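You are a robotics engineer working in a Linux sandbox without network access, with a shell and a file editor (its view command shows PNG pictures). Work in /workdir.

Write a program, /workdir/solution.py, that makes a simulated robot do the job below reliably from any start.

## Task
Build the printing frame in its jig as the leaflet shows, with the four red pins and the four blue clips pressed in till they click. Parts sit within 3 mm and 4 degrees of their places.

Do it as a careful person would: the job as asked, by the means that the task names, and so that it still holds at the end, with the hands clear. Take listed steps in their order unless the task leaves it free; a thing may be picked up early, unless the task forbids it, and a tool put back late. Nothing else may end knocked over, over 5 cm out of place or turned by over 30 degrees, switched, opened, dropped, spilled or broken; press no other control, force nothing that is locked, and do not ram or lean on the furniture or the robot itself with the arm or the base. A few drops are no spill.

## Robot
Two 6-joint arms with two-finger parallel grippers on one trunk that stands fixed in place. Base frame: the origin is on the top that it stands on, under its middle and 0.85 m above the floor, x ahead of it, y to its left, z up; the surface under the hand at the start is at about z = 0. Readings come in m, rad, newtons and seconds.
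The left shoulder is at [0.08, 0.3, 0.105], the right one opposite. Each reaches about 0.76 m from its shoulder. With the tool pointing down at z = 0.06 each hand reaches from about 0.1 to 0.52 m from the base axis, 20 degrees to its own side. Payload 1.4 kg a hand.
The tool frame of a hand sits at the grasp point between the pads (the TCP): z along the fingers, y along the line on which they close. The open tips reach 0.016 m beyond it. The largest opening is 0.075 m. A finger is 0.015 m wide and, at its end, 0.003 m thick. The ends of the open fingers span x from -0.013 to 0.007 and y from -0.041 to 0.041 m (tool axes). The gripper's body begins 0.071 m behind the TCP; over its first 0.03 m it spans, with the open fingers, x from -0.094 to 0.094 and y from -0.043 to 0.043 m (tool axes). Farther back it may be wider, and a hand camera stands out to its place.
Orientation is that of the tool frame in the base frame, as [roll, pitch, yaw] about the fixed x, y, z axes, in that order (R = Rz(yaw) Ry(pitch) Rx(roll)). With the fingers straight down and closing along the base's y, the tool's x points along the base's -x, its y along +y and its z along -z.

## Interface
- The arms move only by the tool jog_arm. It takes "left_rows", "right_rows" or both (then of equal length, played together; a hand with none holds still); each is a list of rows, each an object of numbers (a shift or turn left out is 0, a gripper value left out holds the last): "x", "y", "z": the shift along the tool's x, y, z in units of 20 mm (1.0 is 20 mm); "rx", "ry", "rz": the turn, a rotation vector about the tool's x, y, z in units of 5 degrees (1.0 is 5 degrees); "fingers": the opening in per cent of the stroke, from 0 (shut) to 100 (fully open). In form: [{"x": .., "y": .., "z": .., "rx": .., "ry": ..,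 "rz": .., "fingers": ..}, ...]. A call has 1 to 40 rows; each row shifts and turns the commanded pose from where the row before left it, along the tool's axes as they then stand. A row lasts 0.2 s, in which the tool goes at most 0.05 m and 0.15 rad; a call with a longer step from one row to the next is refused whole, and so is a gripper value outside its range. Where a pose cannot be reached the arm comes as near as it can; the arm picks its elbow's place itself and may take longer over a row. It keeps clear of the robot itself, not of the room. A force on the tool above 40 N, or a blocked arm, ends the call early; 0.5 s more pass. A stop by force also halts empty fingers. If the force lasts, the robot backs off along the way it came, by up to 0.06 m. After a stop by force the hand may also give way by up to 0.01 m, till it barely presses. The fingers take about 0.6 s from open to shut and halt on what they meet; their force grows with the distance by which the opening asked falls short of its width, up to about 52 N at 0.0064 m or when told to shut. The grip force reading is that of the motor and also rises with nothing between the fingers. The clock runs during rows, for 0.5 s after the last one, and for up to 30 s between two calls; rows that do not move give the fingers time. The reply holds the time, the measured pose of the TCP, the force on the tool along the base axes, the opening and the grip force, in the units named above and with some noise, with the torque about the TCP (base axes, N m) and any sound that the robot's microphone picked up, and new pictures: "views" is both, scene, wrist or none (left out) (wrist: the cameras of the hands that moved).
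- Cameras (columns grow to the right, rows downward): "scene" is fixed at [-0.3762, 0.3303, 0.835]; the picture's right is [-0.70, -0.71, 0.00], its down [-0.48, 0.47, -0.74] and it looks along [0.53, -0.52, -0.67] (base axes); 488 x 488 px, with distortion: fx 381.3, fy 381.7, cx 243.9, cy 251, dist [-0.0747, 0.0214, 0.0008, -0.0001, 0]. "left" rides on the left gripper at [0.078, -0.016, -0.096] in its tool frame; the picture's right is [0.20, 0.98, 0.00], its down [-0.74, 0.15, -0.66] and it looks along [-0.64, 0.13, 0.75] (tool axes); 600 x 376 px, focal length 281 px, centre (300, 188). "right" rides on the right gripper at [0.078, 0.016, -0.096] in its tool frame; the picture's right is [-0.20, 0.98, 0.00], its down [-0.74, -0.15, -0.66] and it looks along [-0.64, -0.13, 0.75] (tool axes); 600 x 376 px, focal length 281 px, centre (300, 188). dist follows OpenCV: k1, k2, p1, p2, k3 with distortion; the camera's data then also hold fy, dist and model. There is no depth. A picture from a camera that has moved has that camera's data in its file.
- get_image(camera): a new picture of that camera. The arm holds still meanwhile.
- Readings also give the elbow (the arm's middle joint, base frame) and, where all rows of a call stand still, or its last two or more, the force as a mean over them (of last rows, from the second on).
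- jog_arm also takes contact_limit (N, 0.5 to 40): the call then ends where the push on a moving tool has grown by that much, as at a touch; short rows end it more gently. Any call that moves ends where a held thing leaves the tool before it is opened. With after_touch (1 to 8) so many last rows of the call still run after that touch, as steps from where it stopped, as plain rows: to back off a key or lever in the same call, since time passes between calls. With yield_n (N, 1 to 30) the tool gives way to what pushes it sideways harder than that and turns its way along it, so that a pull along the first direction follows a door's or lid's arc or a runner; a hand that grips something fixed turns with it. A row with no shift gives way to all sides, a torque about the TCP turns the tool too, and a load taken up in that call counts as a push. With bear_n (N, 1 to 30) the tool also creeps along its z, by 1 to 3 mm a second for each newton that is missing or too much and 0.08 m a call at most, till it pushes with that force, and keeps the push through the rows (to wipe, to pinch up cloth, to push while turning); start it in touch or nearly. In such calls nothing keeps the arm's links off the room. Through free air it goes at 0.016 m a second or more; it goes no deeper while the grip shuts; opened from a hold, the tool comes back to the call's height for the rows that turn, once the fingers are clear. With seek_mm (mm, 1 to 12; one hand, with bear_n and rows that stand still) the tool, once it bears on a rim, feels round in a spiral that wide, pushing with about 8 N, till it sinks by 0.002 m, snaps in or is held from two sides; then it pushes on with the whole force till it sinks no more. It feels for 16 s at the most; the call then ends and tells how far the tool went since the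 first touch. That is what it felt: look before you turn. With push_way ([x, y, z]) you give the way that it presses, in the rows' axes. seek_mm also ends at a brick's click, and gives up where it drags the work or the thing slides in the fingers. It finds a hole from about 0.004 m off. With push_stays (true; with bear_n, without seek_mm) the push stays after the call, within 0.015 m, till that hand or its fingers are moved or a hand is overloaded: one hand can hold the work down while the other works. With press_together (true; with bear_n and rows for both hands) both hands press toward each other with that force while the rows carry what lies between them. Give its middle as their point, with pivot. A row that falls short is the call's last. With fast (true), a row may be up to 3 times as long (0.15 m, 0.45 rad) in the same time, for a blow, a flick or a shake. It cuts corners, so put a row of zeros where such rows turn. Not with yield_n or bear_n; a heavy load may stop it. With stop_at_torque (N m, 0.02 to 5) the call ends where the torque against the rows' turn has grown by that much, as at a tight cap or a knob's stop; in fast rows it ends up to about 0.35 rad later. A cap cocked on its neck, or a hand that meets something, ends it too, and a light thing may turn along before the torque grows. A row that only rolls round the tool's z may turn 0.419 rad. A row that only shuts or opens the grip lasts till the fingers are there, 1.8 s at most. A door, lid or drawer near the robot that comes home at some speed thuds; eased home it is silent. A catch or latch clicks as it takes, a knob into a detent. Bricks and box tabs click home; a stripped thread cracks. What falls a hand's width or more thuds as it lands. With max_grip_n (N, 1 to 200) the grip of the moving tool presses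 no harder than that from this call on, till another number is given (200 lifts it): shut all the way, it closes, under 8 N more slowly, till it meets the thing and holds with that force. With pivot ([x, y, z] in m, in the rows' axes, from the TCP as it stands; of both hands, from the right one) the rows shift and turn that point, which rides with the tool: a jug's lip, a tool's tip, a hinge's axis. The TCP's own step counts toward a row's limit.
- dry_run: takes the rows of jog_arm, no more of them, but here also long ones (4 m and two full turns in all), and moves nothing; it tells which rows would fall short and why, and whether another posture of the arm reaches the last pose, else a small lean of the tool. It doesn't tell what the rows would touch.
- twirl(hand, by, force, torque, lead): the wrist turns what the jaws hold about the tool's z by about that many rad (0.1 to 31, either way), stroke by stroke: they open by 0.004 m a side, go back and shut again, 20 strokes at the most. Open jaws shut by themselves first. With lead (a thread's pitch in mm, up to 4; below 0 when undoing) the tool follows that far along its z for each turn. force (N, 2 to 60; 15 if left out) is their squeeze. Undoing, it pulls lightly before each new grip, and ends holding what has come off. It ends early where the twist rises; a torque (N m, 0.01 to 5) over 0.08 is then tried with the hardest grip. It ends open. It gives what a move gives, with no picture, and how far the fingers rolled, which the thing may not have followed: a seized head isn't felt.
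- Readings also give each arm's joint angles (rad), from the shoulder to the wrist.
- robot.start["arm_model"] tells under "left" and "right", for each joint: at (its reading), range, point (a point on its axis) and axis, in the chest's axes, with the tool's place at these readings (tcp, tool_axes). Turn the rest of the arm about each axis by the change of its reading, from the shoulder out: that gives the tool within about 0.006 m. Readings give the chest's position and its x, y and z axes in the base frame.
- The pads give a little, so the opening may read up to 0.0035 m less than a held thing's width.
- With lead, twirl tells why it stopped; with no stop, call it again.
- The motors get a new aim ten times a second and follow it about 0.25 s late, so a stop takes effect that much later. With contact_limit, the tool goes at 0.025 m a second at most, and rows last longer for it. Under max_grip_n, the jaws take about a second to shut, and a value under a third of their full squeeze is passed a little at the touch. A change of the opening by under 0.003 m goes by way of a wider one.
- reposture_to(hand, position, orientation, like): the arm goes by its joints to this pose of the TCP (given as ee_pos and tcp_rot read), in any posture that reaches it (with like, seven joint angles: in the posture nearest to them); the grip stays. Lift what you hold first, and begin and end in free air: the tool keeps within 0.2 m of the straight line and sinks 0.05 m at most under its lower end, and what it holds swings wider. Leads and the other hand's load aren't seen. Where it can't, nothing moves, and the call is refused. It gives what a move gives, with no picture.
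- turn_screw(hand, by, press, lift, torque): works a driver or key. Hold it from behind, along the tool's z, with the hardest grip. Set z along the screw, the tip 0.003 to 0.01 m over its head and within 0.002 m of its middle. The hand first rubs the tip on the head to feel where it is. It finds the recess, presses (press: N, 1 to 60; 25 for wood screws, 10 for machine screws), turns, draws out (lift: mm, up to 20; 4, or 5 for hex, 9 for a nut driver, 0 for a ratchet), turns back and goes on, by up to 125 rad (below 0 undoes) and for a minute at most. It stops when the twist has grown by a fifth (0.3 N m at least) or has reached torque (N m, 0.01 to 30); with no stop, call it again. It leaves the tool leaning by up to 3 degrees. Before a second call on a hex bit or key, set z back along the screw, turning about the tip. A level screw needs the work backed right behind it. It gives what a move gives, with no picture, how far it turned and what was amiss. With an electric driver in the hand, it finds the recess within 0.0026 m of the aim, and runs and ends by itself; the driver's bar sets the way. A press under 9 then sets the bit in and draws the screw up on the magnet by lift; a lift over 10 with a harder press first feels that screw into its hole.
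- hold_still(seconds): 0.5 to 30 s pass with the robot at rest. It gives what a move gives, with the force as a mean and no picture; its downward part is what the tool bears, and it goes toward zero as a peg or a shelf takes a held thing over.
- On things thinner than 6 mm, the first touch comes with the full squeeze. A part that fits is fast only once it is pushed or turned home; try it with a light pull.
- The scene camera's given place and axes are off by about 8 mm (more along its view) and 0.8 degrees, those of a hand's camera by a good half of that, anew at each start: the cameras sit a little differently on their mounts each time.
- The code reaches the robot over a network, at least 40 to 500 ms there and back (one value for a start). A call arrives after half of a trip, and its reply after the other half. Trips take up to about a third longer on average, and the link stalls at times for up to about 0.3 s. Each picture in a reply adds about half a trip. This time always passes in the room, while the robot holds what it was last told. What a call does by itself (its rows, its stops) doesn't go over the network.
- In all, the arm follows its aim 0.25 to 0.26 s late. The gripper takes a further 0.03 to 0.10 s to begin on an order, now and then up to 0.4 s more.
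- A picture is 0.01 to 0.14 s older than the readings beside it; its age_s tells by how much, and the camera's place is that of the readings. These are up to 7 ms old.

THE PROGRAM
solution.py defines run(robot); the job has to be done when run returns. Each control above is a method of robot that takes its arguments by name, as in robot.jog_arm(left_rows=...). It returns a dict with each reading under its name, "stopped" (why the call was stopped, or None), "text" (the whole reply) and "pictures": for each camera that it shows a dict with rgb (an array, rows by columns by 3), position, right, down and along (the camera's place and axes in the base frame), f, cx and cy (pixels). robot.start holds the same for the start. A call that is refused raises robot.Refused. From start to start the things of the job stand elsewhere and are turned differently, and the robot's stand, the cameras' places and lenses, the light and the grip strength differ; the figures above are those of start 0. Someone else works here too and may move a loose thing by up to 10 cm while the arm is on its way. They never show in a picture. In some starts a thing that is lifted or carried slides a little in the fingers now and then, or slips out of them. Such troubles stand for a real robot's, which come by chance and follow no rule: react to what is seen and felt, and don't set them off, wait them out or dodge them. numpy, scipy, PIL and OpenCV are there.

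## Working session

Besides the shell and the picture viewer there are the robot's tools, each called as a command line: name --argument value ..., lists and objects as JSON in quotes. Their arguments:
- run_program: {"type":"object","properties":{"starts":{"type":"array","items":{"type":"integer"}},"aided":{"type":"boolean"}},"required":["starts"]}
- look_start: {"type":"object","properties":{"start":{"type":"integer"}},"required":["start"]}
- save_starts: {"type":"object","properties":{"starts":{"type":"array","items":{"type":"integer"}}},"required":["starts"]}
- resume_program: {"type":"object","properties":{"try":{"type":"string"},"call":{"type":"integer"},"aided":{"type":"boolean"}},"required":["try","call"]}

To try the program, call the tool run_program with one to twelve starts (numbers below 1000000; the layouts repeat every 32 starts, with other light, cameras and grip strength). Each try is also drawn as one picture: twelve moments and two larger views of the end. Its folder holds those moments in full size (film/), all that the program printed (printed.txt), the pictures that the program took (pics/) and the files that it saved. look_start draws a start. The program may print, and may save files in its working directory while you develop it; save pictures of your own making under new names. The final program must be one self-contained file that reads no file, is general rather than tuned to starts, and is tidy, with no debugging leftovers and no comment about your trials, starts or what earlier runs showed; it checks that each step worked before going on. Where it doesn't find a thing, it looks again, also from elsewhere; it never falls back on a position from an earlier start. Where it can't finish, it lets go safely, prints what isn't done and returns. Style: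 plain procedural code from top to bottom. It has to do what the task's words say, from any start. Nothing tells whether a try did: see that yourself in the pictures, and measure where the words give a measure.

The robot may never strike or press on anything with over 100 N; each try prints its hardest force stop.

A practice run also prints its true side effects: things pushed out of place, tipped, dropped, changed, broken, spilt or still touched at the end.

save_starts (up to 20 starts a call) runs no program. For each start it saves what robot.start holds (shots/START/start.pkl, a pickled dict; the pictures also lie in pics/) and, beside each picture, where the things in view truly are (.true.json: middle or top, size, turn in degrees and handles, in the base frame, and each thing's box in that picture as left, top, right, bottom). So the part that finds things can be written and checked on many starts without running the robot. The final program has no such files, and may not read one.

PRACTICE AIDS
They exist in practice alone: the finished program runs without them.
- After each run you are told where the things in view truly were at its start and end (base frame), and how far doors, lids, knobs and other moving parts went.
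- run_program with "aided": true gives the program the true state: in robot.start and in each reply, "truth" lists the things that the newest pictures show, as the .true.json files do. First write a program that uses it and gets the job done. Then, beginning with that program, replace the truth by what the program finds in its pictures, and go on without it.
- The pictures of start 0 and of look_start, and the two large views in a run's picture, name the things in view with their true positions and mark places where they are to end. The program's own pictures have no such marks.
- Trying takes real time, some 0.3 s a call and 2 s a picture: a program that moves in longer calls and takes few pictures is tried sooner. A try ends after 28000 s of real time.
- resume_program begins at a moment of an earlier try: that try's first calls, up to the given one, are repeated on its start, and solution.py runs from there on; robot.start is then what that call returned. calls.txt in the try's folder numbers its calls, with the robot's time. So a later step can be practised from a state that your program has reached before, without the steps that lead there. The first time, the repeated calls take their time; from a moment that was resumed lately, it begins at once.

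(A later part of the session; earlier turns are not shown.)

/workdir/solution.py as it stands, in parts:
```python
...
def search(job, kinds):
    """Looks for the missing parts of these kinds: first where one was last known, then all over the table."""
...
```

run_program --starts '[269,250,251,252,253,254,255,256]' --aided false

```text
start 269: the program ran to its end; ended at 1273 s after 409 calls; force stops 0; side effects: none; picture: runs/038_start269/film.png
truly, at the start (base frame, m): long frame bar middle [0.131, -0.514, 0.021], turned 60.0 degrees; short frame bar middle [0.415, -0.355, 0.02], turned -180.0 degrees; long frame bar middle [0.263, -0.46, 0.024], turned 90.0 degrees; short frame bar middle [0.415, -0.419, 0.02], turned 0.0 degrees; yellow mesh panel middle [0.405, 0.119, 0.016], turned -93.0 degrees; red corner pin middle [0.245, 0.219, 0.012], turned 165.0 degrees; blue mesh clip middle [0.312, -0.621, 0.01], turned -86.0 degrees; red corner pin middle [0.247, 0.073, 0.017], turned -107.0 degrees; blue mesh clip middle [0.445, -0.625, 0.005], turned -49.0 degrees; red corner pin middle [0.169, 0.025, 0.017], turned -78.0 degrees; blue mesh clip middle [0.531, -0.598, 0.011], turned -65.0 degrees; red corner pin middle [0.233, 0.113, 0.017], turned 134.0 degrees; blue mesh clip middle [0.54, -0.493, 0.01], turned 46.0 degrees; mesh panel board middle [0.387, 0.145, 0.016], turned -90.0 degrees; sample screen middle [0.425, 0.47, 0.013], turned -90.0 degrees; frame bar board middle [0.351, -0.46, 0.004], turned -90.0 degrees
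truly, at the end (base frame, m): long frame bar middle [0.398, -0.149, 0.032], turned 90.0 degrees; short frame bar middle [0.313, -0.034, 0.028], turned 180.0 degrees; long frame bar middle [0.227, -0.149, 0.032], turned -90.0 degrees; short frame bar middle [0.313, -0.265, 0.028], turned 0.0 degrees; yellow mesh panel middle [0.313, -0.148, 0.044], turned -90.0 degrees; red corner pin middle [0.398, -0.034, 0.035], turned 113.0 degrees; blue mesh clip middle [0.23, -0.199, 0.045], turned 90.0 degrees; red corner pin middle [0.398, -0.264, 0.035], turned -126.0 degrees; blue mesh clip middle [0.23, -0.099, 0.045], turned 90.0 degrees; red corner pin middle [0.227, -0.264, 0.035], turned -80.0 degrees; blue mesh clip middle [0.395, -0.099, 0.045], turned 91.0 degrees; red corner pin middle [0.227, -0.034, 0.035], turned 33.0 degrees; blue mesh clip middle [0.395, -0.199, 0.045], turned 90.0 degrees; small squeegee middle [0.237, 0.47, 0.034], turned -90.0 degrees; front panel of the first station middle [0.127, -0.782, 0.0], its own corners [[0.088, -0.624, 0.0], [0.084, -0.925, 0.0], [0.19, -0.949, 0.0], [0.202, -0.63, 0.0]], 100% lying open; middle panel of the first station middle [0.29, -0.797, 0.0], its own corners [[0.25, -0.641, 0.0], [0.247, -0.94, 0.0], [0.351, -0.96, 0.0], [0.364, -0.65, 0.0]], 100% lying open
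The frame is built.

start 250: the program ran to its end; ended at 1431 s after 428 calls; force stops 0; side effects: none; picture: runs/038_start250/film.png
truly, at the start (base frame, m): long frame bar middle [0.134, -0.554, 0.016], turned -96.0 degrees; short frame bar middle [0.491, -0.248, 0.012], turned -75.0 degrees; long frame bar middle [0.263, -0.56, 0.024], turned 90.0 degrees; short frame bar middle [0.478, -0.478, 0.02], turned 15.0 degrees; yellow mesh panel middle [0.427, 0.045, 0.016], turned -90.0 degrees; red corner pin middle [0.217, 0.097, 0.017], turned 20.0 degrees; blue mesh clip middle [0.434, -0.605, 0.013], turned 161.0 degrees; red corner pin middle [0.148, -0.115, 0.017], turned 155.0 degrees; blue mesh clip middle [0.566, -0.594, 0.006], turned 66.0 degrees; red corner pin middle [0.32, 0.106, 0.025], turned -70.0 degrees; blue mesh clip middle [0.358, -0.683, 0.013], turned -174.0 degrees; red corner pin middle [0.231, 0.155, 0.017], turned 18.0 degrees; blue mesh clip middle [0.516, -0.699, 0.012], turned -59.0 degrees; sample screen middle [0.425, 0.37, 0.013], turned -90.0 degrees; small squeegee middle [0.237, 0.37, 0.034], turned -90.0 degrees; frame bar board middle [0.351, -0.56, 0.004], turned -90.0 degrees
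truly, at the end (base frame, m): long frame bar middle [0.397, -0.25, 0.032], turned 90.0 degrees; short frame bar middle [0.312, -0.136, 0.028], turned -180.0 degrees; long frame bar middle [0.227, -0.251, 0.032], turned -90.0 degrees; short frame bar middle [0.312, -0.366, 0.028], turned 0.0 degrees; yellow mesh panel middle [0.313, -0.251, 0.044], turned -90.0 degrees; red corner pin middle [0.397, -0.365, 0.035], turned -2.0 degrees; blue mesh clip middle [0.394, -0.2, 0.045], turned -90.0 degrees; red corner pin middle [0.227, -0.366, 0.035], turned 95.0 degrees; blue mesh clip middle [0.394, -0.3, 0.045], turned 90.0 degrees; red corner pin middle [0.227, -0.136, 0.035], turned 71.0 degrees; blue mesh clip middle [0.23, -0.201, 0.045], turned -90.0 degrees; red corner pin middle [0.397, -0.135, 0.035], turned -42.0 degrees; blue mesh clip middle [0.23, -0.301, 0.045], turned 89.0 degrees; frame bar board middle [0.351, -0.56, 0.004], turned -90.0 degrees; small squeegee middle [0.237, 0.37, 0.034], turned -90.0 degrees; front panel of the first station middle [0.127, -0.882, 0.0], its own corners [[0.088, -0.724, 0.0], [0.084, -1.025, 0.0], [0.19, -1.049, 0.0], [0.202, -0.73, 0.0]], 100% lying open
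The frame is built.

start 251: the program ran to its end; ended at 1159 s after 343 calls; force stops 0; side effects: none; picture: runs/038_start251/film.png
truly, at the start (base frame, m): long frame bar middle [0.211, -0.56, 0.024], turned -90.0 degrees; short frame bar middle [0.471, -0.461, 0.02], turned 0.0 degrees; long frame bar middle [0.263, -0.56, 0.024], turned 90.0 degrees; short frame bar middle [0.494, -0.556, 0.02], turned -1.0 degrees; yellow mesh panel middle [0.413, 0.054, 0.016], turned 105.0 degrees; red corner pin middle [0.216, 0.118, 0.017], turned 3.0 degrees; blue mesh clip middle [0.115, -0.606, 0.005], turned -63.0 degrees; red corner pin middle [0.507, -0.14, 0.017], turned -103.0 degrees; blue mesh clip middle [0.417, -0.645, 0.013], turned -153.0 degrees; red corner pin middle [0.176, -0.021, 0.017], turned -62.0 degrees; blue mesh clip middle [0.372, -0.72, 0.01], turned -130.0 degrees; red corner pin middle [0.268, 0.115, 0.026], turned -16.0 degrees; blue mesh clip middle [0.525, -0.657, 0.012], turned 14.0 degrees; sample screen middle [0.425, 0.37, 0.013], turned -90.0 degrees; small squeegee middle [0.237, 0.37, 0.034], turned -90.0 degrees; frame bar board middle [0.351, -0.56, 0.004], turned -90.0 degrees
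truly, at the end (base frame, m): long frame bar middle [0.397, -0.25, 0.032], turned 90.0 degrees; short frame bar middle [0.312, -0.366, 0.028], turned 0.0 degrees; long frame bar middle [0.227, -0.25, 0.032], turned -90.0 degrees; short frame bar middle [0.312, -0.135, 0.028], turned -180.0 degrees; yellow mesh panel middle [0.313, -0.251, 0.044], turned 90.0 degrees; red corner pin middle [0.226, -0.135, 0.035], turned 158.0 degrees; blue mesh clip middle [0.23, -0.2, 0.045], turned 90.0 degrees; red corner pin middle [0.397, -0.365, 0.035], turned -123.0 degrees; blue mesh clip middle [0.23, -0.3, 0.045], turned -90.0 degrees; red corner pin middle [0.227, -0.365, 0.036], turned -122.0 degrees; blue mesh clip middle [0.394, -0.3, 0.045], turned -90.0 degrees; red corner pin middle [0.397, -0.135, 0.036], turned 5.0 degrees; blue mesh clip middle [0.394, -0.2, 0.045], turned 90.0 degrees; frame bar board middle [0.351, -0.56, 0.004], turned -90.0 degrees; small squeegee middle [0.237, 0.37, 0.034], turned -90.0 degrees; front panel of the first station middle [0.127, -0.882, 0.0], its own corners [[0.088, -0.724, 0.0], [0.084, -1.025, 0.0], [0.19, -1.049, 0.0], [0.202, -0.73, 0.0]], 100% lying open
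truly, parts that move: first near wing screw turns from 0 (shut) to 180 (open) degrees: 0 at the start, 0 to 0 on the way, 0 at the end; first near register stop slides from -40 (shut) to 40 (open) mm: 0 at the start, 0 to 0 on the way, 0 at the end
The frame is built.

start 252: the program ran to its end; ended at 1340 s after 501 calls; force stops 0; side effects: none; picture: runs/038_start252/film.png
truly, at the start (base frame, m): long frame bar middle [0.211, -0.46, 0.024], turned -90.0 degrees; short frame bar middle [0.415, -0.355, 0.02], turned -180.0 degrees; long frame bar middle [0.114, -0.489, 0.016], turned 102.0 degrees; short frame bar middle [0.433, -0.452, 0.02], turned 0.0 degrees; yellow mesh panel middle [0.427, 0.145, 0.016], turned -90.0 degrees; red corner pin middle [0.208, 0.072, 0.017], turned 7.0 degrees; blue mesh clip middle [0.414, -0.597, 0.013], turned -24.0 degrees; red corner pin middle [0.196, 0.124, 0.017], turned 1.0 degrees; blue mesh clip middle [0.555, -0.573, 0.006], turned -58.0 degrees; red corner pin middle [0.245, 0.029, 0.017], turned 133.0 degrees; blue mesh clip middle [0.339, -0.536, 0.013], turned -96.0 degrees; red corner pin middle [0.243, 0.076, 0.017], turned 3.0 degrees; blue mesh clip middle [0.271, -0.579, 0.013], turned -20.0 degrees; mesh panel board middle [0.387, 0.145, 0.016], turned -90.0 degrees; sample screen middle [0.425, 0.47, 0.013], turned -90.0 degrees; frame bar board middle [0.351, -0.46, 0.004], turned -90.0 degrees
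truly, at the end (base frame, m): long frame bar middle [0.398, -0.151, 0.032], turned 90.0 degrees; short frame bar middle [0.313, -0.035, 0.028], turned -180.0 degrees; long frame bar middle [0.227, -0.151, 0.032], turned -90.0 degrees; short frame bar middle [0.313, -0.266, 0.028], turned 0.0 degrees; yellow mesh panel middle [0.313, -0.149, 0.044], turned -90.0 degrees; red corner pin middle [0.398, -0.266, 0.035], turned -33.0 degrees; blue mesh clip middle [0.23, -0.101, 0.045], turned 90.0 degrees; red corner pin middle [0.398, -0.036, 0.035], turned 0.0 degrees; blue mesh clip middle [0.395, -0.101, 0.045], turned 90.0 degrees; red corner pin middle [0.227, -0.036, 0.035], turned -148.0 degrees; blue mesh clip middle [0.23, -0.201, 0.045], turned 90.0 degrees; red corner pin middle [0.227, -0.266, 0.035], turned 42.0 degrees; blue mesh clip middle [0.395, -0.201, 0.045], turned 90.0 degrees; front panel of the first station middle [0.127, -0.782, 0.0], its own corners [[0.088, -0.624, 0.0], [0.084, -0.925, 0.0], [0.19, -0.949, 0.0], [0.202, -0.63, 0.0]], 100% lying open; small squeegee middle [0.237, 0.47, 0.034], turned -90.0 degrees; middle panel of the first station middle [0.29, -0.797, 0.0], its own corners [[0.25, -0.641, 0.0], [0.247, -0.94, 0.0], [0.351, -0.96, 0.0], [0.364, -0.65, 0.0]], 100% lying open
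The frame is built.

start 253: the program ran to its end; ended at 1145 s after 343 calls; force stops 0; side effects: none; picture: runs/038_start253/film.png
truly, at the start (base frame, m): long frame bar middle [0.088, -0.574, 0.016], turned 89.0 degrees; short frame bar middle [0.463, -0.182, 0.012], turned 84.0 degrees; long frame bar middle [0.188, -0.624, 0.024], turned 108.0 degrees; short frame bar middle [0.35, -0.437, 0.02], turned 37.0 degrees; yellow mesh panel middle [0.399, 0.092, 0.016], turned -93.0 degrees; red corner pin middle [0.164, -0.008, 0.017], turned -162.0 degrees; blue mesh clip middle [0.3, -0.652, 0.012], turned -115.0 degrees; red corner pin middle [0.173, 0.178, 0.017], turned -112.0 degrees; blue mesh clip middle [0.454, -0.566, 0.013], turned 72.0 degrees; red corner pin middle [0.257, 0.212, 0.025], turned 165.0 degrees; blue mesh clip middle [0.483, -0.642, 0.01], turned 111.0 degrees; red corner pin middle [0.211, -0.013, 0.025], turned 46.0 degrees; blue mesh clip middle [0.525, -0.521, 0.005], turned -96.0 degrees; sample screen middle [0.375, 0.42, 0.013], turned -90.0 degrees; frame bar board middle [0.301, -0.51, 0.004], turned -90.0 degrees; mesh panel board middle [0.337, 0.095, 0.016], turned -90.0 degrees
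truly, at the end (base frame, m): long frame bar middle [0.176, -0.201, 0.032], turned -90.0 degrees; short frame bar middle [0.262, -0.085, 0.028], turned -180.0 degrees; long frame bar middle [0.347, -0.2, 0.032], turned 90.0 degrees; short frame bar middle [0.262, -0.316, 0.028], turned 0.0 degrees; yellow mesh panel middle [0.261, -0.202, 0.044], turned -90.0 degrees; red corner pin middle [0.176, -0.316, 0.035], turned -102.0 degrees; blue mesh clip middle [0.344, -0.25, 0.045], turned 90.0 degrees; red corner pin middle [0.347, -0.085, 0.035], turned -133.0 degrees; blue mesh clip middle [0.344, -0.15, 0.045], turned 90.0 degrees; red corner pin middle [0.176, -0.086, 0.035], turned -116.0 degrees; blue mesh clip middle [0.179, -0.251, 0.045], turned -90.0 degrees; red corner pin middle [0.347, -0.315, 0.036], turned 43.0 degrees; blue mesh clip middle [0.179, -0.151, 0.045], turned -90.0 degrees; frame bar board middle [0.302, -0.512, 0.004], turned -90.0 degrees; small squeegee middle [0.187, 0.42, 0.034], turned -90.0 degrees; front panel of the first station middle [0.077, -0.832, 0.0], its own corners [[0.038, -0.674, 0.0], [0.034, -0.975, 0.0], [0.14, -0.999, 0.0], [0.152, -0.68, 0.0]], 100% lying open
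The frame is built.

start 254: the program ran to its end; ended at 1253 s after 407 calls; force stops 0; side effects: none; picture: runs/038_start254/film.png
truly, at the start (base frame, m): long frame bar middle [0.162, -0.521, 0.023], turned -116.0 degrees; short frame bar middle [0.415, -0.355, 0.02], turned -180.0 degrees; long frame bar middle [0.263, -0.46, 0.024], turned 90.0 degrees; short frame bar middle [0.536, -0.626, 0.013], turned -170.0 degrees; yellow mesh panel middle [0.427, 0.145, 0.016], turned -90.0 degrees; red corner pin middle [0.253, 0.237, 0.025], turned 32.0 degrees; blue mesh clip middle [0.322, -0.611, 0.01], turned 57.0 degrees; red corner pin middle [0.19, 0.221, 0.017], turned -61.0 degrees; blue mesh clip middle [0.327, -0.477, 0.013], turned -16.0 degrees; red corner pin middle [0.465, -0.037, 0.017], turned 12.0 degrees; blue mesh clip middle [0.547, -0.47, 0.005], turned -88.0 degrees; red corner pin middle [0.198, 0.165, 0.017], turned -98.0 degrees; blue mesh clip middle [0.453, -0.479, 0.013], turned 33.0 degrees; mesh panel board middle [0.387, 0.145, 0.016], turned -90.0 degrees; front panel of the first station middle [0.127, -0.782, 0.0], its own corners [[0.088, -0.625, 0.0], [0.084, -0.925, 0.0], [0.19, -0.949, 0.0], [0.202, -0.63, 0.0]], 100% lying open; sample screen middle [0.425, 0.47, 0.013], turned -90.0 degrees
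truly, at the end (base frame, m): long frame bar middle [0.397, -0.149, 0.032], turned 90.0 degrees; short frame bar middle [0.311, -0.034, 0.028], turned -180.0 degrees; long frame bar middle [0.227, -0.149, 0.032], turned -90.0 degrees; short frame bar middle [0.312, -0.265, 0.028], turned 0.0 degrees; yellow mesh panel middle [0.311, -0.149, 0.044], turned -90.0 degrees; red corner pin middle [0.397, -0.034, 0.035], turned -128.0 degrees; blue mesh clip middle [0.23, -0.199, 0.045], turned 90.0 degrees; red corner pin middle [0.226, -0.034, 0.035], turned -122.0 degrees; blue mesh clip middle [0.229, -0.099, 0.045], turned 90.0 degrees; red corner pin middle [0.227, -0.264, 0.035], turned 11.0 degrees; blue mesh clip middle [0.394, -0.199, 0.045], turned 91.0 degrees; red corner pin middle [0.397, -0.264, 0.035], turned -158.0 degrees; blue mesh clip middle [0.394, -0.099, 0.045], turned 90.0 degrees; small squeegee middle [0.237, 0.47, 0.034], turned -90.0 degrees; front panel of the first station middle [0.127, -0.782, 0.0], its own corners [[0.088, -0.624, 0.0], [0.084, -0.925, 0.0], [0.19, -0.949, 0.0], [0.202, -0.63, 0.0]], 100% lying open; middle panel of the first station middle [0.29, -0.797, 0.0], its own corners [[0.25, -0.641, 0.0], [0.247, -0.94, 0.0], [0.351, -0.96, 0.0], [0.364, -0.65, 0.0]], 100% lying open
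The frame is built.

start 255: the program ran to its end; ended at 1398 s after 418 calls; force stops 0; side effects: none; picture: runs/038_start255/film.png
truly, at the start (base frame, m): long frame bar middle [0.211, -0.36, 0.024], turned -90.0 degrees; short frame bar middle [0.415, -0.255, 0.02], turned -180.0 degrees; long frame bar middle [0.263, -0.36, 0.024], turned 90.0 degrees; short frame bar middle [0.455, -0.347, 0.02], turned 176.0 degrees; yellow mesh panel middle [0.427, 0.245, 0.016], turned -90.0 degrees; red corner pin middle [0.173, 0.212, 0.017], turned -142.0 degrees; blue mesh clip middle [0.38, -0.426, 0.013], turned -120.0 degrees; red corner pin middle [0.172, -0.015, 0.017], turned 47.0 degrees; blue mesh clip middle [0.112, -0.453, 0.005], turned 72.0 degrees; red corner pin middle [0.142, -0.065, 0.017], turned 134.0 degrees; blue mesh clip middle [0.473, -0.476, 0.013], turned -35.0 degrees; red corner pin middle [0.296, 0.12, 0.017], turned 126.0 degrees; blue mesh clip middle [0.604, -0.358, 0.005], turned -81.0 degrees; mesh panel board middle [0.387, 0.245, 0.016], turned -90.0 degrees; frame bar board middle [0.351, -0.36, 0.004], turned -90.0 degrees; frame jig middle [0.312, -0.05, 0.013], turned -90.0 degrees
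truly, at the end (base frame, m): long frame bar middle [0.398, -0.05, 0.032], turned 90.0 degrees; short frame bar middle [0.312, 0.066, 0.028], turned 180.0 degrees; long frame bar middle [0.228, -0.049, 0.032], turned -90.0 degrees; short frame bar middle [0.313, -0.165, 0.028], turned 0.0 degrees; yellow mesh panel middle [0.313, -0.049, 0.044], turned -90.0 degrees; red corner pin middle [0.397, 0.065, 0.036], turned 79.0 degrees; blue mesh clip middle [0.23, -0.099, 0.045], turned 90.0 degrees; red corner pin middle [0.398, -0.165, 0.035], turned 29.0 degrees; blue mesh clip middle [0.395, -0.1, 0.045], turned 90.0 degrees; red corner pin middle [0.227, -0.164, 0.035], turned 116.0 degrees; blue mesh clip middle [0.231, 0.001, 0.045], turned 89.0 degrees; red corner pin middle [0.228, 0.066, 0.035], turned 128.0 degrees; blue mesh clip middle [0.394, 0.0, 0.045], turned -89.0 degrees; small squeegee middle [0.237, 0.57, 0.034], turned -90.0 degrees; front panel of the first station middle [0.127, -0.682, 0.0], its own corners [[0.088, -0.524, 0.0], [0.084, -0.825, 0.0], [0.19, -0.849, 0.0], [0.202, -0.53, 0.0]], 100% lying open; middle panel of the first station middle [0.29, -0.697, 0.0], its own corners [[0.25, -0.541, 0.0], [0.247, -0.84, 0.0], [0.351, -0.86, 0.0], [0.364, -0.55, 0.0]], 100% lying open
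The frame is built.

start 256: the program ran to its end; ended at 1320 s after 424 calls; force stops 0; side effects: none; picture: runs/038_start256/film.png
truly, at the start (base frame, m): long frame bar middle [0.211, -0.46, 0.024], turned -90.0 degrees; short frame bar middle [0.314, -0.593, 0.02], turned 93.0 degrees; long frame bar middle [0.263, -0.46, 0.024], turned 90.0 degrees; short frame bar middle [0.415, -0.419, 0.02], turned 0.0 degrees; yellow mesh panel middle [0.427, 0.145, 0.016], turned -90.0 degrees; red corner pin middle [0.515, 0.01, 0.017], turned -23.0 degrees; blue mesh clip middle [0.056, -0.473, 0.005], turned 9.0 degrees; red corner pin middle [0.226, 0.195, 0.017], turned 17.0 degrees; blue mesh clip middle [0.566, -0.559, 0.006], turned 61.0 degrees; red corner pin middle [0.327, 0.112, 0.025], turned 28.0 degrees; blue mesh clip middle [0.413, -0.52, 0.013], turned -63.0 degrees; red corner pin middle [0.243, 0.229, 0.017], turned -179.0 degrees; blue mesh clip middle [0.433, -0.609, 0.011], turned -122.0 degrees; mesh panel board middle [0.387, 0.145, 0.016], turned -90.0 degrees; front panel of the first station middle [0.127, -0.782, 0.0], its own corners [[0.088, -0.624, 0.0], [0.084, -0.925, 0.0], [0.19, -0.949, 0.0], [0.202, -0.63, 0.0]], 100% lying open; sample screen middle [0.425, 0.47, 0.013], turned -90.0 degrees
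truly, at the end (base frame, m): long frame bar middle [0.397, -0.15, 0.032], turned 90.0 degrees; short frame bar middle [0.311, -0.035, 0.028], turned -180.0 degrees; long frame bar middle [0.227, -0.15, 0.032], turned -90.0 degrees; short frame bar middle [0.312, -0.266, 0.028], turned 0.0 degrees; yellow mesh panel middle [0.312, -0.152, 0.044], turned -90.0 degrees; red corner pin middle [0.397, -0.265, 0.035], turned -23.0 degrees; blue mesh clip middle [0.23, -0.2, 0.045], turned 90.0 degrees; red corner pin middle [0.397, -0.035, 0.035], turned -143.0 degrees; blue mesh clip middle [0.394, -0.1, 0.045], turned 91.0 degrees; red corner pin middle [0.227, -0.265, 0.035], turned 7.0 degrees; blue mesh clip middle [0.23, -0.1, 0.045], turned 91.0 degrees; red corner pin middle [0.227, -0.035, 0.035], turned -180.0 degrees; blue mesh clip middle [0.394, -0.2, 0.045], turned -89.0 degrees; small squeegee middle [0.237, 0.47, 0.034], turned -90.0 degrees; front panel of the first station middle [0.127, -0.782, 0.0], its own corners [[0.088, -0.624, 0.0], [0.084, -0.925, 0.0], [0.19, -0.949, 0.0], [0.202, -0.63, 0.0]], 100% lying open; middle panel of the first station middle [0.29, -0.797, 0.0], its own corners [[0.25, -0.641, 0.0], [0.247, -0.94, 0.0], [0.351, -0.96, 0.0], [0.364, -0.65, 0.0]], 100% lying open
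truly, parts that move: first near wing screw turns from 0 (shut) to 180 (open) degrees: 0 at the start, 0 to 0 on the way, 0 at the end; first near register stop slides from -40 (shut) to 40 (open) mm: 0 at the start, 0 to 0 on the way, 0 at the end
The frame is built.
```

```bash
cd /workdir; cp -r src src_bak8; python3 - <<'E'
import ast,re,collections
s=open('solution.py').read(); t=ast.parse(s)
names=collections.Counter(n.id for n in ast.walk(t) if isinstance(n,ast.Name) and isinstance(n.ctx,ast.Load))
defs=[n.name for n in t.body if isinstance(n,(ast.FunctionDef,ast.ClassDef))]
tops=[x.id for n in t.body if isinstance(n,ast.Assign) for tt in n.targets for x in ast.walk(tt) if isinstance(x,ast.Name)]
print('unused',[d for d in defs+tops if not names[d]], 'dupes',[d for d,c in collections.Counter(defs+tops).items() if c>1])
for f in ast.walk(t):
    if isinstance(f,ast.FunctionDef):
        L={n.id for n in ast.walk(f) if isinstance(n,ast.Name) and isinstance(n.ctx,ast.Load)}
        S={n.id for n in ast.walk(f) if isinstance(n,ast.Name) and isinstance(n.ctx,ast.Store)}|{a.arg for a in f.args.args}
        if S-L-{'_'}: print(f.name,S-L-{'_'})
print('longest',max(map(len,s.splitlines())),len(s.splitlines()))
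print([l for l in s.splitlines() if re.search(r'print\(|open\(|truth|pickle|imread|sleep|TODO|start \d|trial|debug',l)])
E
grep -n "#" solution.py | grep -v -- "-----" | cut -c1-170
```

```text
unused ['run'] dupes ['SHAPES']
longest 129 1991
['        print("Gave up:", trouble)', '            print("The hands may not be clear:", trouble)', '    print("Not done: " + ", ".join(undone) if undone else "The frame is built.")']
227:# Where the parts belong, in the jig's axes and in the leaflet's order. Once pinned, the frame is one body.
236:# Colours as hue, the hue's leeway, least and most saturation, the chroma that counts in full,
237:# and how far the hue may rise where the picture is overexposed.
269:# The elbow is kept more bent than it has to be, as a nearly straight arm follows its aims badly.
310:# What the readings miss, as usual value and spread: the foot's pose, the joints' zeros, their sag
311:# per metre of the hand's lever, their play, and the camera's pose on its mount.
1318:# For each kind: the usual grasps first, then those for a part that none of these can take.
1345:# A short bar dips one end between the long bars, slides up to that one, and then lowers the other end.
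1346:# The mesh does the same with a corner of the end by which it is held, and rises a little as it slides, so as not to rub.
1355:# Once let go, the mesh is squared up against the near bar with one finger, and slid along it till the far end is in.
1358:# On each try at a hole, a pin is taken to have swung in the fingers by so many degrees.
```

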